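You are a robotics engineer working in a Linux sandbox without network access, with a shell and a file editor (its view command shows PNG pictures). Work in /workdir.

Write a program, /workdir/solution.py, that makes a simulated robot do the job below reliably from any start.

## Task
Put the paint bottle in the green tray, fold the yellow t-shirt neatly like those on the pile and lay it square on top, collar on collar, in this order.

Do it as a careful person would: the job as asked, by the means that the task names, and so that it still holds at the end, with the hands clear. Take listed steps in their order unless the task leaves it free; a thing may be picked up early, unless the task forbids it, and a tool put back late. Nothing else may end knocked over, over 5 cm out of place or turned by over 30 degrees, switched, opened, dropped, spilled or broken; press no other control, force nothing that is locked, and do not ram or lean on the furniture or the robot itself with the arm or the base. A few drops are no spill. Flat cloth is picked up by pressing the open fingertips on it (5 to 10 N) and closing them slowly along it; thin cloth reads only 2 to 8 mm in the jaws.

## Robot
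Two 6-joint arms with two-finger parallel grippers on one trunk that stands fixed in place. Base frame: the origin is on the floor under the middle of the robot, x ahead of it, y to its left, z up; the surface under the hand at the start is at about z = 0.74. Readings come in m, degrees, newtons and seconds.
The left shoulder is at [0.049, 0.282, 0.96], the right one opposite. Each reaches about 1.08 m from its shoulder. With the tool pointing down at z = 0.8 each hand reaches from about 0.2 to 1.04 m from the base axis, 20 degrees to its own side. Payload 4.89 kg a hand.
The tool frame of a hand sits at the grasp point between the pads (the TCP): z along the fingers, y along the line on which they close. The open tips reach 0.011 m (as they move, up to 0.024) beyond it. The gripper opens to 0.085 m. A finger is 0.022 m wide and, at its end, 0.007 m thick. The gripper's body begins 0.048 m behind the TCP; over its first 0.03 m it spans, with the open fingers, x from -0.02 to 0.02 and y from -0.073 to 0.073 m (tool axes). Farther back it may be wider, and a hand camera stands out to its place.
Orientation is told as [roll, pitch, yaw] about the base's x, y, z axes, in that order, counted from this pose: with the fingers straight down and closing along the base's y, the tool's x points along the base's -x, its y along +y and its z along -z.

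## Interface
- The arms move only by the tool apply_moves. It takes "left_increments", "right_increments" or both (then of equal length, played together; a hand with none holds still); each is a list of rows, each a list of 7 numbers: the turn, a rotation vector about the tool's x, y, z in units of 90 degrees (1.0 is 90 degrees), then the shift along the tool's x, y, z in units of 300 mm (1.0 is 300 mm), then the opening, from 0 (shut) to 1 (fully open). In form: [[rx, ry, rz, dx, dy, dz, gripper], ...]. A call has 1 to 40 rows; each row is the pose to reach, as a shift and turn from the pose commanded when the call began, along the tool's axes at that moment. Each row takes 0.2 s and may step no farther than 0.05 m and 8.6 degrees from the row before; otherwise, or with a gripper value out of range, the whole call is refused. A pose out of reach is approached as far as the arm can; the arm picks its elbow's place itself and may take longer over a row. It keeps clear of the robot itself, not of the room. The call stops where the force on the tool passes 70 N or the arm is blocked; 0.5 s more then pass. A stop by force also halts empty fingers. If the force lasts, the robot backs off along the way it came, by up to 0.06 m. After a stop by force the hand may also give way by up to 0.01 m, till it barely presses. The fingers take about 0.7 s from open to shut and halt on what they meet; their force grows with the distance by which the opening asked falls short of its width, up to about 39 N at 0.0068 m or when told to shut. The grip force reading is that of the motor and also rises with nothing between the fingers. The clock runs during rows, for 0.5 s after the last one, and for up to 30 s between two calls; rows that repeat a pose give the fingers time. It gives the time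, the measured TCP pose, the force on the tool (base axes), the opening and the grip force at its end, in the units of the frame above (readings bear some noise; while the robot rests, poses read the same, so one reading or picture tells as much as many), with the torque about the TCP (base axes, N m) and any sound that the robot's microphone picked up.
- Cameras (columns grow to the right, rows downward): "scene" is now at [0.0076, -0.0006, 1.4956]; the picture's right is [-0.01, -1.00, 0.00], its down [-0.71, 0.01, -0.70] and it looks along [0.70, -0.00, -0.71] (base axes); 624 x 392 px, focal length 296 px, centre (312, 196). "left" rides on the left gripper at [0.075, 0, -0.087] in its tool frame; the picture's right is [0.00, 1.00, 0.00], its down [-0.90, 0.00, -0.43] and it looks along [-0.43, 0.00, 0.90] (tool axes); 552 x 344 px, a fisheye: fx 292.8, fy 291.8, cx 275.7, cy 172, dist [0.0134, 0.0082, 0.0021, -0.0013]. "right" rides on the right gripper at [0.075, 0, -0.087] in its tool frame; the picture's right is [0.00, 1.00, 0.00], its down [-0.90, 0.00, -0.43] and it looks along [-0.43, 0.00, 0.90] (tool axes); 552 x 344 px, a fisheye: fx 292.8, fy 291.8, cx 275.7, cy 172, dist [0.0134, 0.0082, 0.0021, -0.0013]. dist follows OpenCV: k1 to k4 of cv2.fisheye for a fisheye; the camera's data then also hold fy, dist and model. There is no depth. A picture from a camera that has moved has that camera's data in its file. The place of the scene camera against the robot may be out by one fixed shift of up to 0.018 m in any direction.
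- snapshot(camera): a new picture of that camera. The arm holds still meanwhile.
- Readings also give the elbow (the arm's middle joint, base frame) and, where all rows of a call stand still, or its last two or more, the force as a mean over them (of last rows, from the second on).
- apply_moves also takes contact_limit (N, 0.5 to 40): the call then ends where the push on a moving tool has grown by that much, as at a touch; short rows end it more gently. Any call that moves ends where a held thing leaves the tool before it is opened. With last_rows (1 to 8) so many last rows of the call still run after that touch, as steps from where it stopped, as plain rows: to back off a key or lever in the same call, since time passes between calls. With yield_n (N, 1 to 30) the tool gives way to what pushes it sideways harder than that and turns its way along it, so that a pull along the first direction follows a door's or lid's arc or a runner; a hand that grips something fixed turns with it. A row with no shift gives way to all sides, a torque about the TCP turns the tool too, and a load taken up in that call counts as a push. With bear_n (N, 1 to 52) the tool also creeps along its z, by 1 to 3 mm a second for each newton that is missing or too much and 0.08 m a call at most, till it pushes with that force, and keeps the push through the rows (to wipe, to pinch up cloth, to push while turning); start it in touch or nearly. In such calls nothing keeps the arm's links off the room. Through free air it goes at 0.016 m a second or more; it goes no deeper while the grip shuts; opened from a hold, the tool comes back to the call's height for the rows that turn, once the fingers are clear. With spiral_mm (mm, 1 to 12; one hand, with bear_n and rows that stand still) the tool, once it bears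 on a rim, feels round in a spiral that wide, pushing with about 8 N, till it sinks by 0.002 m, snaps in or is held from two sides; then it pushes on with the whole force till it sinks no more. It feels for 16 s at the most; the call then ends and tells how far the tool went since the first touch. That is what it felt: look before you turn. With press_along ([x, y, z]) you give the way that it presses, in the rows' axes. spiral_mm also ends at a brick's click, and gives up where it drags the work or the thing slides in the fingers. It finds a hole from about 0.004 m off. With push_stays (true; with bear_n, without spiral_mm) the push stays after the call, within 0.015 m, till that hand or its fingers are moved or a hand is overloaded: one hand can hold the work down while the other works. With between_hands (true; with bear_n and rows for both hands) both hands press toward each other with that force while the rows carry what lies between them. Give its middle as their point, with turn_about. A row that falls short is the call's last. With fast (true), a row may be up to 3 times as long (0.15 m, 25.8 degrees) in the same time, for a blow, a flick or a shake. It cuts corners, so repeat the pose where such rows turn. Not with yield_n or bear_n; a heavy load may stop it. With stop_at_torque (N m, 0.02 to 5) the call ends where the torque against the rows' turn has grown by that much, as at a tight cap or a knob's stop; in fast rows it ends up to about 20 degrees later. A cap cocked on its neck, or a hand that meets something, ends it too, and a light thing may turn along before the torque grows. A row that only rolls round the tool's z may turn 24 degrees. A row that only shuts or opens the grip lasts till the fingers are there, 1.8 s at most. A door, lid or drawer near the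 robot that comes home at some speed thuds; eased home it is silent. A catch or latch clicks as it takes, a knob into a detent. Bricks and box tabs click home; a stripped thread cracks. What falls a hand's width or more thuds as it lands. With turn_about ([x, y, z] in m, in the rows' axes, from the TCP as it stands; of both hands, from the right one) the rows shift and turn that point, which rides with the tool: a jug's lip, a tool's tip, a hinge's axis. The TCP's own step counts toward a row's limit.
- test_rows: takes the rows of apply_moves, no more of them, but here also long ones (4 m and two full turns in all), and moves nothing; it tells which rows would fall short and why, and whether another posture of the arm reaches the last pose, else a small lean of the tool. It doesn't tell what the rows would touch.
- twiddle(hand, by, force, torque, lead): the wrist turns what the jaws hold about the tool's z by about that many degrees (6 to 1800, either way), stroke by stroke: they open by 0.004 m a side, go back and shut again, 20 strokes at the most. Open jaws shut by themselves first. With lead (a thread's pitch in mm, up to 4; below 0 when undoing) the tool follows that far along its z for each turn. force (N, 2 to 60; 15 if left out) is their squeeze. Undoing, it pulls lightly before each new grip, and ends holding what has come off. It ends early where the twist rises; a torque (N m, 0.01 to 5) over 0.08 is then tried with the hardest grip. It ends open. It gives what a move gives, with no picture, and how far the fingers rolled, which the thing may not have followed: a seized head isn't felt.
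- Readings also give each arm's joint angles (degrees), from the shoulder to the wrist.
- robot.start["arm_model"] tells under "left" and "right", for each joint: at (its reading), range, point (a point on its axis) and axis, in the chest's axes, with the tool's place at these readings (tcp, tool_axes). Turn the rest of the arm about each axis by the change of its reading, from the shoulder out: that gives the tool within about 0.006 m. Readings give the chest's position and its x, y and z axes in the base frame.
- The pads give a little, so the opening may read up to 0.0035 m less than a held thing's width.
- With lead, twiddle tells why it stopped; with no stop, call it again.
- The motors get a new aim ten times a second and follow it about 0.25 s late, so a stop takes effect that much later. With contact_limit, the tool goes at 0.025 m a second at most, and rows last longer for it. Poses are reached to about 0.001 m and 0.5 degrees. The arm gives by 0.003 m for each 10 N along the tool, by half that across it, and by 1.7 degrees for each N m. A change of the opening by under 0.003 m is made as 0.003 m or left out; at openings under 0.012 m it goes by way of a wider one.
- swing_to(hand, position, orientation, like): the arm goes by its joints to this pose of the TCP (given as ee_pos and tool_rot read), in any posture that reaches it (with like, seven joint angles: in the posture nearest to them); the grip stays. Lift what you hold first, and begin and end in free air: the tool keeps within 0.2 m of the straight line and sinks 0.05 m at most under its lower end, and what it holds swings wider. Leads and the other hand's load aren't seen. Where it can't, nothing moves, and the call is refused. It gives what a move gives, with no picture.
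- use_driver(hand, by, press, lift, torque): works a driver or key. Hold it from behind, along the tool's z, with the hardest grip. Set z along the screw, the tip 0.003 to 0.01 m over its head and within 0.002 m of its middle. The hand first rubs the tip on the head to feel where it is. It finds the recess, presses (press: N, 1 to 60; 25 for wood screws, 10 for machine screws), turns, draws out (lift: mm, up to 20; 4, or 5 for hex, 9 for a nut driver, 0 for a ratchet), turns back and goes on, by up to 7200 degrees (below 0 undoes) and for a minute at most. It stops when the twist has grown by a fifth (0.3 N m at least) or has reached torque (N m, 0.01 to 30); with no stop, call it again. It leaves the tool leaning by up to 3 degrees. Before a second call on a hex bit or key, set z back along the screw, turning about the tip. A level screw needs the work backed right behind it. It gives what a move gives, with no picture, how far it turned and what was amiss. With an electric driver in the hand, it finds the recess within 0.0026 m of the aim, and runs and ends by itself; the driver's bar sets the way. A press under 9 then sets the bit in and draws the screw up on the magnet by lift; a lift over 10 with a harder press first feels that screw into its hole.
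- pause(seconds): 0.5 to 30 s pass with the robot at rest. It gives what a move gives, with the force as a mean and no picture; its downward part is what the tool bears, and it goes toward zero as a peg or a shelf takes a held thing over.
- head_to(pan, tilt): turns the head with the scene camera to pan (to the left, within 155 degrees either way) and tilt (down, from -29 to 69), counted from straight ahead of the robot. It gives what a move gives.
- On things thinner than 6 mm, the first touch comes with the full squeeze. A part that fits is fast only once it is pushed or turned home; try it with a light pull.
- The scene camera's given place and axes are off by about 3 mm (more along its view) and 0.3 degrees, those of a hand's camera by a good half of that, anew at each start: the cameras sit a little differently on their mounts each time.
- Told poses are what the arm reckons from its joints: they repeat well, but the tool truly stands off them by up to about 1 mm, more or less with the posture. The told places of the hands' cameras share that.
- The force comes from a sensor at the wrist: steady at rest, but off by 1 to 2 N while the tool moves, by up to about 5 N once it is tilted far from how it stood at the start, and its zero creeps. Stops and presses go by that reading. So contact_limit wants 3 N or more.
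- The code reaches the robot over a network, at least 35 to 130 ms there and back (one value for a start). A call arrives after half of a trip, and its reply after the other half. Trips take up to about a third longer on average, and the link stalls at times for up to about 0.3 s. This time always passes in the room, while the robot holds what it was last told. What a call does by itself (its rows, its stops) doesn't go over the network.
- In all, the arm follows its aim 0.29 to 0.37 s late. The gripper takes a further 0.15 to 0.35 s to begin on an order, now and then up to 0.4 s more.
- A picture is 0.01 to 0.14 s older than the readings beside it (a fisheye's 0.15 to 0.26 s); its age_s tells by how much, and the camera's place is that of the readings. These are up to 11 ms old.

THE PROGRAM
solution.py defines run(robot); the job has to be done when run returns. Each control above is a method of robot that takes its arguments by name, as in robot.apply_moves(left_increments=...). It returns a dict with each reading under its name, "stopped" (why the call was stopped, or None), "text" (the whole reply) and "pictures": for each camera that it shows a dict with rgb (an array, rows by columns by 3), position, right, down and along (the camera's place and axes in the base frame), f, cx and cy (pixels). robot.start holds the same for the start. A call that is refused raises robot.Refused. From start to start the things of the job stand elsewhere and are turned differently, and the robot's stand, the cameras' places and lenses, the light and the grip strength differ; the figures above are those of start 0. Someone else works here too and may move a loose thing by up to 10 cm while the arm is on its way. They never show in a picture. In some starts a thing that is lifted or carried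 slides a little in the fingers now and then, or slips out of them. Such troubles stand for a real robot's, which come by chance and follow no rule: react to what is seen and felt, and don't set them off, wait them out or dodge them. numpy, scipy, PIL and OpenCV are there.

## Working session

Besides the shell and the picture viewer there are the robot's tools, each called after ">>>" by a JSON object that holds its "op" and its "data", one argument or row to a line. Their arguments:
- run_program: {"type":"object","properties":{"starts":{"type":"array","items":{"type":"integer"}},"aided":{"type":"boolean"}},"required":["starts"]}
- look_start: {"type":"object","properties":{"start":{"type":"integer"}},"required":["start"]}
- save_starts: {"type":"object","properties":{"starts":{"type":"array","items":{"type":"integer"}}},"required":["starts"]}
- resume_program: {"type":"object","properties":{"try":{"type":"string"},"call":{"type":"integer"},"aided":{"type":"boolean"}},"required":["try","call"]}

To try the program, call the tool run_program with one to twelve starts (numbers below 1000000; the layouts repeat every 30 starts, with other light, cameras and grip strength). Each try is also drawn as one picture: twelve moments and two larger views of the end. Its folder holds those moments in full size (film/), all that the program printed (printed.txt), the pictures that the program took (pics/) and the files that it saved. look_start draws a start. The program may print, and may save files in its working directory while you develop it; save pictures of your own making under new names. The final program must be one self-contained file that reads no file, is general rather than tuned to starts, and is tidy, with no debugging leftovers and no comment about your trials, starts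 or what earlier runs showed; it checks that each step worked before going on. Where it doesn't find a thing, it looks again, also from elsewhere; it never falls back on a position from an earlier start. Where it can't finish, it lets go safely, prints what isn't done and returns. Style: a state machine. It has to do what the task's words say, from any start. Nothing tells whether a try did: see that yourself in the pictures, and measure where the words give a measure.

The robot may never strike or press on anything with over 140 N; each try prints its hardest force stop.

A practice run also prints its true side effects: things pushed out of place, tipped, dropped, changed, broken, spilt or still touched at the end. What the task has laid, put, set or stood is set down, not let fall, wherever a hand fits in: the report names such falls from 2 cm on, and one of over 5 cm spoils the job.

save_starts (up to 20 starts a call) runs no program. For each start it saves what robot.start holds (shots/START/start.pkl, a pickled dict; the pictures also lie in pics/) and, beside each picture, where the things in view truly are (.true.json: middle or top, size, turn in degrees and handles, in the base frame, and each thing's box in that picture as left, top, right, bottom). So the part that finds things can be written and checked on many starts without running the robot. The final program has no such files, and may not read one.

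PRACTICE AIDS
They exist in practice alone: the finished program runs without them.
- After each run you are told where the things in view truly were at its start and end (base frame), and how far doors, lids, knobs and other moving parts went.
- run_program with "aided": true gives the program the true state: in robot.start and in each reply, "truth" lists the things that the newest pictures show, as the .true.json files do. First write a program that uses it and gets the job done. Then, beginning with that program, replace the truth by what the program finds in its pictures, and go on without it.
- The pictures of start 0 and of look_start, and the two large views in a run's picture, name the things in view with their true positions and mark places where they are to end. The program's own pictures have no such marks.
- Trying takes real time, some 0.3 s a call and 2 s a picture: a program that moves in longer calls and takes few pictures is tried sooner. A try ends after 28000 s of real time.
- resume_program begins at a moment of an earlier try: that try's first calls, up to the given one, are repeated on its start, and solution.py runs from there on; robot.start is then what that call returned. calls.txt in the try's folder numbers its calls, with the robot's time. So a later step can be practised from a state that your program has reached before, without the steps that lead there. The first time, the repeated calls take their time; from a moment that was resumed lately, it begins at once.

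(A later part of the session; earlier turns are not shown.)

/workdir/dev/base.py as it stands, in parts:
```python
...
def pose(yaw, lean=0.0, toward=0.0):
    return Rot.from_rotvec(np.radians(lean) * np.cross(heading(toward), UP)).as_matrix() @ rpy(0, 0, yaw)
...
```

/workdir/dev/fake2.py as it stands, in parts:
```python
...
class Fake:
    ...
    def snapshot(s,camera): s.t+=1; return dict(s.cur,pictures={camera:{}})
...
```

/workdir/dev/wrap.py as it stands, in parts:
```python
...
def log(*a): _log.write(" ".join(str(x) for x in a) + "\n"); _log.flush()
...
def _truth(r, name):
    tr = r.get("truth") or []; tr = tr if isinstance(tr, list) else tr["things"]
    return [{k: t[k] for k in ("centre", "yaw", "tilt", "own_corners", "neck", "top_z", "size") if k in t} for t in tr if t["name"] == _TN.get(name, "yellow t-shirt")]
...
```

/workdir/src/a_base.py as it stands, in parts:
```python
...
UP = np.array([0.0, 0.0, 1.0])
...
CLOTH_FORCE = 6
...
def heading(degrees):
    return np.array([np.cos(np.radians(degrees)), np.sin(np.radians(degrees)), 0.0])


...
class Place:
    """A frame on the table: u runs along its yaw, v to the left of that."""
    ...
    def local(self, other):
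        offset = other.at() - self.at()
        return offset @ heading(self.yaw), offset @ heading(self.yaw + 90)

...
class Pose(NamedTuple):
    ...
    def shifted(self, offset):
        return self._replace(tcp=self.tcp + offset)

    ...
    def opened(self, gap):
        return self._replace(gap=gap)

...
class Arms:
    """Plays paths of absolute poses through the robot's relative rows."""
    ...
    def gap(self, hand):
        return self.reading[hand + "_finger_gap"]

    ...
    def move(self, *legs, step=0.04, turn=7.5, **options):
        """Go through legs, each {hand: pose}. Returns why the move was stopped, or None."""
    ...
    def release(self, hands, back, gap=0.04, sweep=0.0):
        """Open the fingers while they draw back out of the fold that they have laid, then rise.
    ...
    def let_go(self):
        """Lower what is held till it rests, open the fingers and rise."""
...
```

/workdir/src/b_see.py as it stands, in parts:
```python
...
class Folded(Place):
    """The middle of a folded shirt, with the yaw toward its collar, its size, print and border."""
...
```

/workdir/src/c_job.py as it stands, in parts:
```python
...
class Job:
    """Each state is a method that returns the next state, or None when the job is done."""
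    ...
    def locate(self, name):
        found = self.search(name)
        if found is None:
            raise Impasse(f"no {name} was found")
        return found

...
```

```bash
cd /workdir && cat src/a_base.py
```

```text
"""Put the paint bottle in the green tray, fold the yellow t-shirt and lay it on the pile.

The shirt stays face up throughout. Both hands fold its sides under, then its lower half. The
right hand slides the packet behind the pile's collar end and draws it up onto the pile by its
fold. Each state of the job begins with a look at what the state before it has left.
"""
from collections import Counter
from dataclasses import dataclass, replace
from itertools import product
from typing import NamedTuple

import cv2
import numpy as np
from scipy.spatial.transform import Rotation

UP = np.array([0.0, 0.0, 1.0])
TABLE = 0.74

HANDS = ("left", "right")
SIDE = {"left": 1, "right": -1}
ARM_BASE = {hand: np.array([0.06, 0.42 * SIDE[hand], 0.96]) for hand in HANDS}
ARM_SPAN = 0.81
ARM_OFFSET = 0.134
WRIST_RANGE = 169
TOOL_DOWN = np.diag([-1.0, 1.0, -1.0])
CAMERA_IN_TOOL = np.array([0.075, 0.0, -0.087])
OPEN = 0.085
TRAVEL_HEIGHT = TABLE + 0.19
CLOTH_FORCE = 6

# The openings that the fingers read when they grip cloth, and the paint bottle's body.
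CLOTH_GAPS, BODY_GAPS = (0.0015, 0.02), (0.0355, 0.045)


class Setback(Exception):
    """A step went wrong in a way that a new look and another try may mend."""


class Impasse(Exception):
    """The job cannot go on."""


# ------------------------------------------------------------------------------------- geometry

def heading(degrees):
    return np.array([np.cos(np.radians(degrees)), np.sin(np.radians(degrees)), 0.0])


def bearing(vector):
    return np.degrees(np.arctan2(vector[1], vector[0]))


def wrap(degrees):
    return (degrees + 180) % 360 - 180


@dataclass(frozen=True, order=True)
class Place:
    """A frame on the table: u runs along its yaw, v to the left of that."""
    x: float
    y: float
    yaw: float

    def at(self, u=0.0, v=0.0, height=0.0):
        origin = np.array([self.x, self.y, TABLE + height])
        return origin + u * heading(self.yaw) + v * heading(self.yaw + 90)

    def moved(self, u=0.0, v=0.0):
        return Place(*self.at(u, v)[:2], self.yaw)

    def facing(self, yaw):
        return Place(self.x, self.y, wrap(yaw))

    def local(self, other):
        offset = other.at() - self.at()
        return offset @ heading(self.yaw), offset @ heading(self.yaw + 90)

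    def distance(self, other):
        return np.hypot(*self.local(other))

    def lean(self, degrees, toward=0.0):
        return degrees * heading(self.yaw + toward)


class Pose(NamedTuple):
    """A hand's pose. The yaw is not wrapped, so it also tells which way the wrist is wound.

    The lean is a level vector: the fingers are tipped toward it by its length in degrees.
    """
    tcp: np.ndarray
    yaw: float
    lean: np.ndarray
    gap: float

    @property
    def axes(self):
        tip_over = Rotation.from_rotvec(np.radians(np.cross(self.lean, UP)))
        return (tip_over * Rotation.from_euler("z", self.yaw, degrees=True)).as_matrix() @ TOOL_DOWN

    def shifted(self, offset):
        return self._replace(tcp=self.tcp + offset)

    def withdrawn(self, length):
        return self.shifted(-length * self.axes[:, 2])

    def opened(self, gap):
        return self._replace(gap=gap)

    def closed_by(self, share):
        """With the fingers shut by a share and their ends kept at the same depth."""
        gap = self.gap * (1 - share)
        return self.opened(gap).withdrawn(finger_length(gap) - finger_length(self.gap))

    def toward(self, other, share):
        return Pose(*(a + share * (b - a) for a, b in zip(self, other)))


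def finger_length(gap):
    """How far the finger ends reach beyond the TCP."""
    return 0.024 - 2.65 * max(0.0, gap - 0.015) ** 2


def tips_at(point, yaw, lean, gap=0.0):
    """The pose that has the finger ends' middle over a point and their lowest edge at its height."""
    pose = Pose(point, yaw, lean, gap).withdrawn(finger_length(gap))
    slope = np.abs(pose.axes[2])
    return pose.shifted((0.011 * slope[0] + 0.007 * slope[1]) * UP)


def azimuth(hand, point):
    """The direction of the plane that the arm bends in when its wrist is over a point."""
    way = point - ARM_BASE[hand]
    return bearing(way) + SIDE[hand] * np.degrees(np.arcsin(min(1.0, ARM_OFFSET / np.hypot(*way[:2]))))


def camera_on_top(hand, direction, lean):
    """Yaw and lean that tip the fingers toward a direction with the camera on their upper side."""
    return direction + SIDE[hand] * 180, lean * heading(direction)


def outward(hand, point, lean):
    """The same, tipped away from the shoulder."""
    return camera_on_top(hand, azimuth(hand, point) - SIDE[hand] * 15, lean)


def overstretch(hand, pose):
    """By how much the way to the first wrist joint is longer than the upper arm and forearm."""
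    fingers = pose.axes[:, 2]
    wrist = pose.tcp - 0.242 * fingers
    across = heading(azimuth(hand, wrist) + 90)
    link = np.cross(fingers, across)
    joint = wrist - 0.1 * link / np.linalg.norm(link) + SIDE[hand] * ARM_OFFSET * across
    return np.linalg.norm(joint - ARM_BASE[hand]) - ARM_SPAN


def reaches(hand, *poses):
    return all(overstretch(hand, pose) <= 0
               and abs(azimuth(hand, pose.withdrawn(0.242).tcp) - pose.yaw) <= WRIST_RANGE for pose in poses)


def first_in_reach(hand, paths):
    """The first of some lists of poses that the hand reaches throughout, or None."""
    return next((path for path in paths if reaches(hand, *path)), None)


def raised(hand, pose, rise):
    """The pose higher up, and drawn in if the reach needs it."""
    pose = pose.shifted(rise * UP)
    return pose.shifted(-1.2 * max(0.0, overstretch(hand, pose)) * heading(azimuth(hand, pose.tcp)))


def above(hand, pose):
    return raised(hand, pose, max(0.0, TRAVEL_HEIGHT - pose.tcp[2]))


# ----------------------------------------------------------------------------------------- arms

class Arms:
    """Plays paths of absolute poses through the robot's relative rows."""

    def __init__(self, robot):
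        self.robot = robot
        self.reading = robot.start
        self.pose = {hand: Pose(UP, 0.0, 0 * UP, min(OPEN, self.gap(hand))) for hand in HANDS}
        for hand in HANDS:
            self.measure(hand)

    def gap(self, hand):
        return self.reading[hand + "_finger_gap"]

    def holds(self, hand, gaps):
        return self.pose[hand].gap < gaps[0] < self.gap(hand) < gaps[1]

    def measure(self, hand):
        """Take the measured pose for the commanded one."""
        tcp = np.array(self.reading[hand + "_ee_pos"])
        turn = Rotation.from_euler("xyz", self.reading[hand + "_tool_rot"], degrees=True)
        fingers = turn.apply(-UP)
        lean = np.degrees(np.arccos(min(1.0, -fingers[2]))) * heading(bearing(fingers))
        level = Rotation.from_rotvec(np.radians(np.cross(UP, lean))) * turn
        wound = azimuth(hand, tcp - 0.242 * fingers) + SIDE[hand] * self.reading[hand + "_joint angles"][-1]
        yaw = wound + wrap(bearing(level.apply(heading(0))) - wound)
        self.pose[hand] = Pose(tcp, yaw, lean, self.pose[hand].gap)

    def row(self, hand, pose):
        start = self.pose[hand]
        turn = Rotation.from_matrix(start.axes.T @ pose.axes).as_rotvec() / (np.pi / 2)
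        shift = start.axes.T @ (pose.tcp - start.tcp) / 0.3
        return [float(x) for x in (*turn, *shift, np.clip(pose.gap / OPEN, 0, 1))]

    def move(self, *legs, step=0.04, turn=7.5, **options):
        """Go through legs, each {hand: pose}. Returns why the move was stopped, or None."""
        now = {hand: self.pose[hand] for hand in HANDS if any(hand in leg for leg in legs)}
        path = []
        for leg in legs:
            goal = {**now, **leg}
            rows = max(max(np.linalg.norm(goal[h].tcp - now[h].tcp) / step,
                           (abs(goal[h].yaw - now[h].yaw) + np.linalg.norm(goal[h].lean - now[h].lean)) / turn)
                       for h in now)
            rows = max(1, int(np.ceil(rows)))
            path += [{h: now[h].toward(goal[h], (k + 1) / rows) for h in now} for k in range(rows)]
            now = goal
        for first in range(0, len(path), 40):
            part = path[first:first + 40]
            increments = {h + "_increments": [self.row(h, poses[h]) for poses in part] for h in now}
            self.reading = self.robot.apply_moves(**increments, **options)
            self.pose.update(part[-1])
            if self.reading["stopped"]:
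                break
        for hand in now:
            missed = np.linalg.norm(self.pose[hand].tcp - self.reading[hand + "_ee_pos"]) > 0.008
            if missed or self.reading["stopped"] or "bear_n" in options:
                self.measure(hand)
        return self.reading["stopped"]

    def go(self, *legs, **options):
        """A move that is meant to run to its end."""
        stopped = self.move(*legs, **options)
        if stopped:
            raise Setback(stopped)

    def travel(self, **poses):
        """Bring empty hands over everything to poses in free air, in turn. A hand with none parks."""
        legs = [{hand: above(hand, self.pose[hand]) for hand in HANDS}]
        for hand in HANDS:
            if hand not in poses:
                spot = np.array([0.55, 0.5 * SIDE[hand], TABLE + 0.26])
                legs.append({hand: Pose(spot, 60.0 * SIDE[hand], 0 * UP, OPEN)})
        self.go(*legs, *[{hand: above(hand, pose)} for hand, pose in poses.items()], poses)

    def picture(self, hand):
        self.reading = self.robot.pause(seconds=0.5)
        self.measure(hand)
        return self.robot.snapshot(camera=hand)["pictures"][hand]

    def look_down(self, place, height):
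        """A picture from as nearly above a place as a hand can bring its camera."""
        hand = "left" if place.y > 0.1 else "right"
        for short in np.arange(0.0, 0.5, 0.01):
            camera = place.at(height=height) - short * heading(bearing(place.at() - ARM_BASE[hand]))
            pose = Pose(camera, *outward(hand, camera, 15 + np.degrees(np.arctan2(short, height))), OPEN)
            pose = pose.shifted(-pose.axes @ CAMERA_IN_TOOL)
            if reaches(hand, pose):
                self.travel(**{hand: pose})
                return self.picture(hand)
        raise Impasse("a thing is too far away to look at")

    def press(self, poses, force=CLOTH_FORCE):
        """Come down on cloth at poses that just touch it, and bear on it."""
        self.go(*[{h: raised(h, pose, rise) for h, pose in poses.items()} for rise in (0.05, 0.015, 0.0)])
        self.go(*[poses] * 3, bear_n=force)

    def stroke(self, path, force=CLOTH_FORCE):
        """Press the right hand's fingers on cloth, take them along a path at that depth and lift them."""
        self.travel(right=raised("right", path[0], 0.06))
        self.press({"right": path[0]}, force)
        sunk = self.pose["right"].tcp - path[0].tcp - 0.0005 * force * UP
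        self.go(*({"right": pose.shifted(sunk)} for pose in path), step=0.015, turn=4)
        self.move({"right": above("right", self.pose["right"])})

    def pinch(self, poses, drift=0 * UP):
        """Press the open fingertips on cloth and close them along it, their middle going by drift."""
        self.press(poses)
        for _ in range(2):
            start = {h: self.pose[h].opened(min(poses[h].gap, self.gap(h))) for h in poses}
            rows = int(max(pose.gap for pose in start.values()) / 0.006) + 1
            shares = np.minimum(1.0, np.arange(1, rows + 3) / rows)
            legs = [{h: pose.closed_by(share).shifted(share * drift + 0.0002 * k * pose.axes[:, 1])
                     for h, pose in start.items()} for k, share in enumerate(shares)]
            if not self.move(*legs, bear_n=CLOTH_FORCE):
                break
            drift = 0 * UP
        self.check_cloth(poses)

    def check_cloth(self, hands):
        if not all(self.holds(hand, CLOTH_GAPS) for hand in hands):
            raise Setback("the cloth is not in the fingers")

    def release(self, hands, back, gap=0.04, sweep=0.0):
        """Open the fingers while they draw back out of the fold that they have laid, then rise.

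        With a sweep they first go on by that many times as far, to tip the pinched ridge over.
        """
        start = {hand: self.pose[hand] for hand in hands}
        stages = [(step / 3, step / 3, 0.001 * step) for step in (1, 2, 3)]
        stages += [(1 + sweep * step / 3, 1, 0.003 + 0.001 * step) for step in (1, 2, 3)]
        stages += [(1 + sweep, 1, rise) for rise in (0.01, 0.06)]
        if self.move(*[{h: pose.shifted(way * back + rise * UP).opened(opening * gap) for h, pose in start.items()}
                       for way, opening, rise in stages], step=0.025):
            self.let_go()

    def let_go(self):
        """Lower what is held till it rests, open the fingers and rise."""
        for hand in HANDS:
            self.measure(hand)
        holding = [hand for hand in HANDS if self.holds(hand, CLOTH_GAPS) or self.holds(hand, BODY_GAPS)]
        if holding:
            self.move({h: self.pose[h].shifted((TABLE + 0.03 - self.pose[h].tcp[2]) * UP) for h in holding},
                      step=0.01, contact_limit=5)
        self.move(*[{h: self.pose[h].opened(max(0.06, self.pose[h].gap)) for h in HANDS}] * 4)
        self.move({hand: above(hand, self.pose[hand]) for hand in HANDS})
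```

```bash
cd /workdir && cat dev/mk.sh && cat dev/v42.py && cat dev/wrap.py && ls runs | tail -3 && ls runs | grep -E '^04[2]' && grep -n "class Folded" -A16 src/b_see.py && grep -n "def find_folded" -A40 src/b_see.py
```

```text
#!/bin/sh
cd /workdir; cat src/a_base.py src/b_see.py src/c_job.py ${1:+dev/wrap.py dev/$1.py} > solution.py; python3 -m py_compile solution.py && rm -rf __pycache__ && wc -l solution.py
def survey(s):
    pile = Folded(.8120, -.3744, -11.0, .171, .158, Place(.7864, -.3635, -9.6), [])
    s.seen.update(pile=pile, stack=pile)
    log("SEE 0 (0 s) 0 pile x=0.8120 y=-0.3744 yaw=-11.0 length=.171 width=.158 TRUE []")
    s.visits[s.smooth_stack] = 1; s.visits[s.square_stack] = 2
    s.move_bottle = s.park
    return s.square_stack
Job.survey = survey


# ---- dev wrapper
import os, time, traceback
_log = open("log.txt", "w"); _T0 = time.time(); START = int(os.getcwd().split("start")[-1].split("_")[0])
def log(*a): _log.write(" ".join(str(x) for x in a) + "\n"); _log.flush()
def _where(): return ">".join(f.name for f in traceback.extract_stack()[:-2] if f.name not in ("run", "go", "move", "_run", "<module>", "_move", "_locate", "main") and "solution" in f.filename)
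_om = Arms.move
def _move(s, *a, **k):
    r = _om(s, *a, **k); d = s.reading; w = _where()
    if r or not w.endswith("travel"):
        log("  mv %.1f" % d["t"], w, r, "|", " | ".join(f"{h[0]} {d[h+'_ee_pos']} {d[h+'_tool_rot']} F{d[h+'_force']} g{d[h+'_finger_gap']}" for h in HANDS if any(h in l for l in a)), "SOUND" if "thud" in d["text"] else "")
    return r
Arms.move = _move
def _fmt(p): return "None" if p is None else " ".join(f"{k}={_fmt(v) if isinstance(v, Place) else round(float(v), 4)}" for k, v in vars(p).items() if k != "border")
_TN = {"paint bottle": "paint bottle", "tray": "green tray", "pile": "folded yellow t-shirt"}
def _truth(r, name):
    tr = r.get("truth") or []; tr = tr if isinstance(tr, list) else tr["things"]
    return [{k: t[k] for k in ("centre", "yaw", "tilt", "own_corners", "neck", "top_z", "size") if k in t} for t in tr if t["name"] == _TN.get(name, "yellow t-shirt")]
_ol = Job.search; _N = [0]
def _save(tag, r):
    import pickle; _N[0] += 1
    p = next(iter(r["pictures"].values())); pickle.dump(p, open("v%02d_%s.pkl" % (_N[0], tag.replace(" ", "")), "wb"))
def _locate(s, name):
    try: r = _ol(s, name)
    finally: _save(name, SNAP[0])
    log("SEE %.1f (%.0f s)" % (s.arms.reading["t"], time.time() - _T0), _N[0], name, _fmt(r), "TRUE", _truth(SNAP[0], name), _truth(SNAP[0], "pile") if name == "stack" else "")
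    return r
Job.search = _locate
def side_look(job, tag):
    pile = job.seen["pile"]; yaw = pile.yaw
    job.arms.travel(right=Pose(pile.at(-0.12, 0, 0.2), yaw, pile.lean(20), OPEN))
    job.arms.go({"right": Pose(pile.at(-0.17, 0, 0.07), yaw, pile.lean(75), OPEN)})
    job.arms.picture("right"); _save(tag, SNAP[0]); log("SIDE", tag, _truth(SNAP[0], "s"))
    job.arms.go({"right": Pose(pile.at(-0.14, 0, 0.2), yaw, pile.lean(20), OPEN)})
_run = run
SNAP = [None]
class _Spy:
    def __init__(s, r): s._r = r
    def __getattr__(s, k): return getattr(s._r, k)
    def snapshot(s, **k): SNAP[0] = s._r.snapshot(**k); return SNAP[0]
def run(robot):
    robot = _Spy(robot)
    try: variant(START)
    except NameError: pass
    try: _run(robot)
    except Exception: log(traceback.format_exc()); raise
    log("END real", time.time() - _T0)
048_start3416
048_start3417
048_start3418
042_start3249
34:class Folded(Place):
35-    """The middle of a folded shirt, with the yaw toward its collar, its size, print and border."""
36-    length: float
37-    width: float
38-    mark: Place
39-    border: list
40-
41-    def border_from(self, place):
42-        """The u and v of the border in a place's frame."""
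43-        return np.transpose([place.local(point) for point in self.border])
44-
45-
46-def project(picture, points):
47-    """Where points lie in a picture of a hand's fisheye camera."""
48-    offset = points - np.array(picture["position"])
49-    x, y, z = (offset @ np.array(picture[axis]) for axis in ("right", "down", "along"))
50-    radius = np.hypot(x, y) + 1e-9
150:def find_folded(picture, height, not_at=None):
151-    view = TopView(picture, below_camera(picture), 0.62, height, 0.004)
152-    allowed = True
153-    if not_at:
154-        u, v = view.place.local(not_at)
155-        allowed = np.hypot(view.u - u, view.v - v) > 0.13
156-    rough = view.match(view.cloth, PACKET, range(0, 180, 6), 0.013, allowed)[1]
157-    mark = find_print(picture, rough, height + 0.008)
158-    if mark is None:
159-        return None
160-    view = TopView(picture, rough.facing(mark.yaw), 0.14, height, 0.001)
161-    score, place = view.match(view.cloth, PACKET, mark.yaw + np.arange(-12, 13, 4), 0.011)
162-    if score < 0.55:
163-        return None
164-    u, v = TopView(picture, place, 0.14, height, 0.001).cloth_border()
165-    fold, collar = u[np.abs(v) < 0.02].min(), u.max()
166-    border = [place.moved(*point) for point in zip(u, v)]
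167-    return Folded(*place.at((fold + collar) / 2)[:2], place.yaw, collar - fold, np.ptp(v), mark, border)
168-
169-
170-def find_tray(picture, least=0.6):
171-    """The tray's middle, with the yaw along its long side."""
172-    view = TopView(picture, below_camera(picture), 0.6, 0.014, 0.003)
173-    score, tray = view.match(view.green, TRAY, range(0, 180, 8), 0.008)
174-    return tray if score > least else None
175-
176-
177-def bottle_parts(picture, bottle, height):
178-    """The outlines of the bottle's parts as seen on a level plane, farthest first."""
179-    camera = np.array(picture["position"])
180-    along, across = (UP, heading(bottle.yaw)) if bottle.upright else (heading(bottle.yaw), UP)
181-    foot = bottle.at() if bottle.upright else bottle.at(-0.05, 0, BOTTLE_RADIUS)
182-    angles = np.linspace(0, 2 * np.pi, 20, endpoint=False)[:, None]
183-    ring = np.cos(angles) * across + np.sin(angles) * np.cross(along, across)
184-    parts = []
185-    for ends, radii, red in BOTTLE_PARTS:
186-        rays = np.vstack([foot + end * along + radius * ring for end, radius in zip(ends, radii)]) - camera
187-        flat = camera + rays * (TABLE + height - camera[2]) / rays[:, 2:] - bottle.at()
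188-        hull = cv2.convexHull(flat[:, :2].astype(np.float32))[:, 0]
189-        parts.append((np.linalg.norm(rays.mean(axis=0)), hull, red))
190-    return [part[1:] for part in sorted(parts, key=lambda part: -part[0])]
```

```bash
cd /workdir && cat > dev/v49.py <<'E'
NUDGE = 1.5
def survey(s):
    pile = Folded(.8498, -.4744, 20.56, .169, .155, Place(.8220, -.4793, 23.0), [])
    s.seen.update(pile=pile, stack=pile)
    s.move_bottle = s.park
    return s.square_stack
Job.survey = survey
_os = Arms.stroke
def _stroke(s, path, force=CLOTH_FORCE):
    return _os(s, path, NUDGE if force == 3 else force)
Arms.stroke = _stroke
E
sh dev/mk.sh v49
```

```text
1047 solution.py
```

>>> {"op": "resume_program", "data": {
  "try": "048_start3404",
  "call": 92,
  "aided": true
}}

```text
start 3404: the program ran to its end; ended at 295 s after 20 calls; force stops 0; side effects: none; picture: runs/049_start3404/film.png
truly, at the start (base frame, m): paint bottle middle [0.738, -0.298, 0.79], turned -83.0 degrees; green tray inside top [0.737, 0.165, 0.744], turned -87.0 degrees; yellow t-shirt middle [0.849, -0.075, 0.742], its own corners (two of the hem, then the upper outer ends) [[0.666, 0.059, 0.742], [0.666, -0.21, 0.745], [0.936, -0.285, 0.743], [0.937, 0.134, 0.743]], the middle of its top edge [1.01, -0.075, 0.742], 100% lying open; green tray middle [0.737, 0.165, 0.75], turned -87.0 degrees; folded yellow t-shirt middle [0.851, -0.471, 0.77], turned -68.0 degrees; folded yellow t-shirt middle [0.846, -0.464, 0.75], turned -71.0 degrees
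truly, at the end (base frame, m): paint bottle middle [0.74, 0.162, 0.794], turned -52.0 degrees; green tray inside top [0.737, 0.165, 0.744], turned -87.0 degrees; yellow t-shirt middle [0.839, -0.473, 0.792], its own corners (two of the hem, then the upper outer ends) [[0.909, -0.426, 0.786], [0.922, -0.489, 0.789], [0.856, -0.417, 0.797], [0.884, -0.499, 0.789]], the middle of its top edge [0.92, -0.435, 0.785], 26% lying open; paint pot strip middle [0.81, 0.65, 0.748], turned -12.0 degrees; folded yellow t-shirt middle [0.863, -0.47, 0.77], turned -69.0 degrees; folded yellow t-shirt middle [0.855, -0.463, 0.75], turned -72.0 degrees
Not done: put the paint bottle in the tray
```

```bash
cd /workdir && cut -c1-330 runs/049_start3404/log.txt
```

```text
SEE 246.2 (830 s) 1 stack x=0.8335 y=-0.4786 yaw=21.7868 length=0.192 width=0.156 mark=x=0.8029 y=-0.4842 yaw=24.3402 TRUE [{'centre': [0.822, -0.476, 0.794], 'own_corners': [[0.891, -0.427, 0.786], [0.907, -0.49, 0.79], [0.835, -0.419, 0.799], [0.87, -0.5, 0.79]], 'neck': [0.901, -0.434, 0.786], 'top_z': 0.814}] [{'centre': [0.
  mv 255.1 square_stack>_stroke>stroke>press None | r [0.8347, -0.4729, 0.8029] [0.2, -6.3, 22.2] F[-0.3, 0.8, 3.8] g0.0851 
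  mv 256.4 square_stack>_stroke>stroke>press None | r [0.8345, -0.4728, 0.8036] [0.3, -6.3, 22.2] F[-0.4, 1.0, 2.6] g0.0851 
  mv 257.6 square_stack>_stroke>stroke None | r [0.8582, -0.4704, 0.8027] [-0.1, -5.9, 20.9] F[-2.5, -0.2, 3.2] g0.0851 
  mv 259.1 square_stack>_stroke>stroke None | r [0.8585, -0.4701, 0.9286] [-0.2, -6.0, 20.8] F[0.0, 0.1, 0.3] g0.0851 
SEE 267.0 (890 s) 2 stack x=0.85 y=-0.4755 yaw=18.638 length=0.183 width=0.157 mark=x=0.8239 y=-0.4797 yaw=21.7895 TRUE [{'centre': [0.84, -0.473, 0.793], 'own_corners': [[0.909, -0.427, 0.786], [0.922, -0.489, 0.789], [0.856, -0.417, 0.797], [0.885, -0.498, 0.789]], 'neck': [0.921, -0.434, 0.786], 'top_z': 0.812}] [{'centre': [
  mv 276.4 smooth_stack>_stroke>stroke>press None | r [0.801, -0.4931, 0.8127] [-0.1, -6.0, 20.6] F[0.4, -0.3, 3.7] g0.0488 
  mv 277.6 smooth_stack>_stroke>stroke>press None | r [0.8008, -0.4929, 0.8141] [-0.1, -6.0, 20.6] F[0.0, -0.3, 2.5] g0.044 
  mv 280.1 smooth_stack>_stroke>stroke None | r [0.8013, -0.493, 0.8066] [0.0, -6.0, 20.6] F[-0.1, -0.2, 1.7] g0.0748 
  mv 281.6 smooth_stack>_stroke>stroke None | r [0.8015, -0.493, 0.9288] [0.0, -6.0, 20.6] F[0.4, -0.7, 0.2] g0.0748 
SEE 289.5 (969 s) 3 stack x=0.8508 y=-0.4758 yaw=18.6769 length=0.182 width=0.157 mark=x=0.8219 y=-0.4795 yaw=20.8789 TRUE [{'centre': [0.839, -0.473, 0.792], 'own_corners': [[0.909, -0.426, 0.786], [0.922, -0.489, 0.789], [0.856, -0.417, 0.797], [0.884, -0.499, 0.789]], 'neck': [0.92, -0.435, 0.785], 'top_z': 0.81}] [{'centre':
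END real 974.8511555194855
```

```bash
cd /workdir && cat > dev/v50.py <<'E'
MODE = "old"
def release2(self, hands, back, gap=0.04, sweep=0.0):
    start = {hand: self.pose[hand] for hand in hands}
    stages = [(1 / 3, 0, 0.001)] + [(step / 3, step / 3, 0.001 * step) for step in (1, 2, 3)]
    stages += [(1 + sweep * step / 3, 1, 0.003 + 0.001 * step) for step in (1, 2, 3)]
    stages += [(1 + sweep, 1, rise) for rise in (0.01, 0.06)]
    if self.move(*[{h: pose.shifted(way * back + rise * UP).opened(opening * gap) for h, pose in start.items()}
                   for way, opening, rise in stages], step=0.025):
        self.let_go()
def survey(s):
    pile = Folded(.8498, -.4744, 20.56, .169, .155, Place(.8220, -.4793, 23.0), [])
    s.seen.update(pile=pile, stack=pile)
    s.arms.pose["right"] = s.arms.pose["right"].opened(0.0)
    r = s.arms.robot.snapshot(camera="right"); log("HELD", s.arms.gap("right"), _truth(r, "s"), _truth(r, "pile"))
    if MODE == "new": Arms.release = release2
    s.arms.release(["right"], -0.026 * heading(pile.yaw) + 0.012 * UP)
    st = s.locate("stack"); log("MARK", np.round(pile.local(st.mark), 4))
    return None
Job.survey = survey
E
sh dev/mk.sh v50
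```

```text
1055 solution.py
```

>>> {"op": "resume_program", "data": {
  "try": "048_start3404",
  "call": 88,
  "aided": true
}}

```text
start 3404: the program ran to its end; ended at 244 s after 5 calls; force stops 0; side effects: none; picture: runs/050_start3404/film.png
truly, at the start (base frame, m): paint bottle middle [0.738, -0.298, 0.79], turned -83.0 degrees; green tray inside top [0.737, 0.165, 0.744], turned -87.0 degrees; yellow t-shirt middle [0.849, -0.075, 0.742], its own corners (two of the hem, then the upper outer ends) [[0.666, 0.059, 0.742], [0.666, -0.21, 0.745], [0.936, -0.285, 0.743], [0.937, 0.134, 0.743]], the middle of its top edge [1.01, -0.075, 0.742], 100% lying open; green tray middle [0.737, 0.165, 0.75], turned -87.0 degrees; folded yellow t-shirt middle [0.851, -0.471, 0.77], turned -68.0 degrees; folded yellow t-shirt middle [0.846, -0.464, 0.75], turned -71.0 degrees
truly, at the end (base frame, m): paint bottle middle [0.74, 0.162, 0.794], turned -52.0 degrees; green tray inside top [0.737, 0.165, 0.744], turned -87.0 degrees; yellow t-shirt middle [0.821, -0.477, 0.793], its own corners (two of the hem, then the upper outer ends) [[0.89, -0.428, 0.786], [0.905, -0.49, 0.79], [0.833, -0.42, 0.799], [0.868, -0.5, 0.79]], the middle of its top edge [0.899, -0.435, 0.786], 26% lying open; folded yellow t-shirt middle [0.851, -0.471, 0.77], turned -68.0 degrees; folded yellow t-shirt middle [0.846, -0.464, 0.75], turned -71.0 degrees; paint pot strip middle [0.81, 0.65, 0.748], turned -12.0 degrees
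Not done: put the paint bottle in the tray; fold the t-shirt; lay the t-shirt square on the pile
```

```bash
cd /workdir && cut -c1-520 runs/050_start3404/log.txt
```

```text
HELD 0.0064 [{'centre': [0.844, -0.469, 0.794], 'own_corners': [[0.914, -0.42, 0.786], [0.928, -0.483, 0.79], [0.857, -0.412, 0.799], [0.892, -0.493, 0.79]], 'neck': [0.923, -0.427, 0.785], 'top_z': 0.819}] [{'centre': [0.851, -0.471, 0.77], 'yaw': -68.0, 'tilt': 0, 'size': [0.163, 0.178, 0.02]}, {'centre': [0.846, -0.464, 0.75], 'yaw': -71.0, 'tilt': 0, 'size': [0.163, 0.178, 0.02]}]
  mv 237.5 survey>release None | r [0.7463, -0.5085, 0.8895] [44.8, 0.3, -69.5] F[-0.4, 0.6, 3.2] g0.0405 
SEE 243.8 (992 s) 1 stack x=0.8336 y=-0.4786 yaw=21.3642 length=0.194 width=0.157 mark=x=0.8013 y=-0.4851 yaw=24.8202 TRUE [{'centre': [0.821, -0.477, 0.793], 'own_corners': [[0.89, -0.428, 0.786], [0.905, -0.49, 0.79], [0.833, -0.42, 0.799], [0.868, -0.5, 0.79]], 'neck': [0.899, -0.435, 0.786], 'top_z': 0.813}] [{'centre': [0.851, -0.471, 0.77], 'yaw': -68.0, 'tilt': 0, 'size': [0.163, 0.178, 0.02]}, {'centre': [0.846, -0.464, 0.75], 'yaw': -71.0, 'tilt': 0, 'size': [0.163, 0.178, 0.02]}]
MARK [-0.0491  0.007 ]
END real 992.3235762119293
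```

```bash
cd /workdir && sed -i 's/^MODE = "old"/MODE = "new"/' dev/v50.py && sh dev/mk.sh v50
```

```text
1055 solution.py
```

>>> {"op": "resume_program", "data": {
  "try": "048_start3404",
  "call": 88,
  "aided": true
}}

```text
start 3404: the program ran to its end; ended at 245 s after 5 calls; force stops 0; side effects: none; picture: runs/051_start3404/film.png
truly, at the start (base frame, m): paint bottle middle [0.738, -0.298, 0.79], turned -83.0 degrees; green tray inside top [0.737, 0.165, 0.744], turned -87.0 degrees; yellow t-shirt middle [0.849, -0.075, 0.742], its own corners (two of the hem, then the upper outer ends) [[0.666, 0.059, 0.742], [0.666, -0.21, 0.745], [0.936, -0.285, 0.743], [0.937, 0.134, 0.743]], the middle of its top edge [1.01, -0.075, 0.742], 100% lying open; green tray middle [0.737, 0.165, 0.75], turned -87.0 degrees; folded yellow t-shirt middle [0.851, -0.471, 0.77], turned -68.0 degrees; folded yellow t-shirt middle [0.846, -0.464, 0.75], turned -71.0 degrees
truly, at the end (base frame, m): paint bottle middle [0.74, 0.162, 0.794], turned -52.0 degrees; green tray inside top [0.737, 0.165, 0.744], turned -87.0 degrees; yellow t-shirt middle [0.836, -0.471, 0.794], its own corners (two of the hem, then the upper outer ends) [[0.906, -0.423, 0.786], [0.92, -0.486, 0.79], [0.849, -0.414, 0.799], [0.883, -0.495, 0.789]], the middle of its top edge [0.915, -0.43, 0.786], 26% lying open; folded yellow t-shirt middle [0.851, -0.471, 0.77], turned -68.0 degrees; folded yellow t-shirt middle [0.846, -0.464, 0.75], turned -71.0 degrees; paint pot strip middle [0.81, 0.65, 0.748], turned -12.0 degrees
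Not done: put the paint bottle in the tray; fold the t-shirt; lay the t-shirt square on the pile
```

```bash
cd /workdir && cut -c1-380 runs/051_start3404/log.txt
```

```text
HELD 0.0064 [{'centre': [0.844, -0.469, 0.794], 'own_corners': [[0.914, -0.42, 0.786], [0.928, -0.483, 0.79], [0.857, -0.412, 0.799], [0.892, -0.493, 0.79]], 'neck': [0.923, -0.427, 0.785], 'top_z': 0.819}] [{'centre': [0.851, -0.471, 0.77], 'yaw': -68.0, 'tilt': 0, 'size': [0.163, 0.178, 0.02]}, {'centre': [0.846, -0.464, 0.75], 'yaw': -71.0, 'tilt': 0, 'size': [0.163, 0.178, 
  mv 238.5 survey>release2 None | r [0.7463, -0.5083, 0.8892] [44.7, 0.3, -69.8] F[-0.2, 0.3, 3.0] g0.0405 
SEE 244.8 (107 s) 1 stack x=0.845 y=-0.4743 yaw=20.6422 length=0.183 width=0.158 mark=x=0.817 y=-0.4786 yaw=25.1211 TRUE [{'centre': [0.836, -0.471, 0.794], 'own_corners': [[0.906, -0.423, 0.786], [0.92, -0.486, 0.79], [0.849, -0.414, 0.799], [0.883, -0.495, 0.789]], 'neck': [0.915, -0.43, 0.786], 'top_z': 0.815}] [{'centre': [0.851, -0.471, 0.77], 'yaw': -68.0, 'tilt': 0, 'siz
MARK [-0.0322  0.0076]
END real 106.96473550796509
```

```bash
cd /workdir && python3 - <<'E'
p='src/a_base.py'; s=open(p).read()
old='''        With a sweep they first go on by that many times as far, to tip the pinched ridge over.
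        """
        start = {hand: self.pose[hand] for hand in hands}
        stages = [(step / 3, step / 3, 0.001 * step) for step in (1, 2, 3)]
'''
new='''        The hands stand still till the fingers have parted, so a grip that is late does not drag the cloth.
        With a sweep they go on by that many times as far before they rise, to tip the pinched ridge over.
        """
        start = {hand: self.pose[hand] for hand in hands}
        stages = [(1 / 3, 0, 0.001)] + [(step / 3, step / 3, 0.001 * step) for step in (1, 2, 3)]
'''
assert old in s; open(p,'w').write(s.replace(old,new))
E
sh dev/mk.sh && cp solution.py dev/final_052.py && diff dev/final_048.py solution.py; awk 'length>120' solution.py | wc -l; python3 dev/fake2.py 14 5 16 2>&1 | tail -5 | cut -c1-200
```

```text
989 solution.py
302c302,303
<         With a sweep they first go on by that many times as far, to tip the pinched ridge over.
---
>         The hands stand still till the fingers have parted, so a grip that is late does not drag the cloth.
>         With a sweep they go on by that many times as far before they rise, to tip the pinched ridge over.
305c306
<         stages = [(step / 3, step / 3, 0.001 * step) for step in (1, 2, 3)]
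---
>         stages = [(1 / 3, 0, 0.001)] + [(step / 3, step / 3, 0.001 * step) for step in (1, 2, 3)]
0
14 t=351 calls=97 B r45 | shift 0.005 lean 10 | (0.225, 0.225) | slide() 26 | draw 8 | Done.
5 t=344 calls=97 B r45 | shift -0.035 lean 24 | (0.195, 0.21) | slide() 32 | slide() 34 | draw 22 | Done.
16 t=342 calls=96 B l45 | shift -0.045 lean 20 | (0.2, 0.21) | slide() 28 | draw 10 | Done.
```

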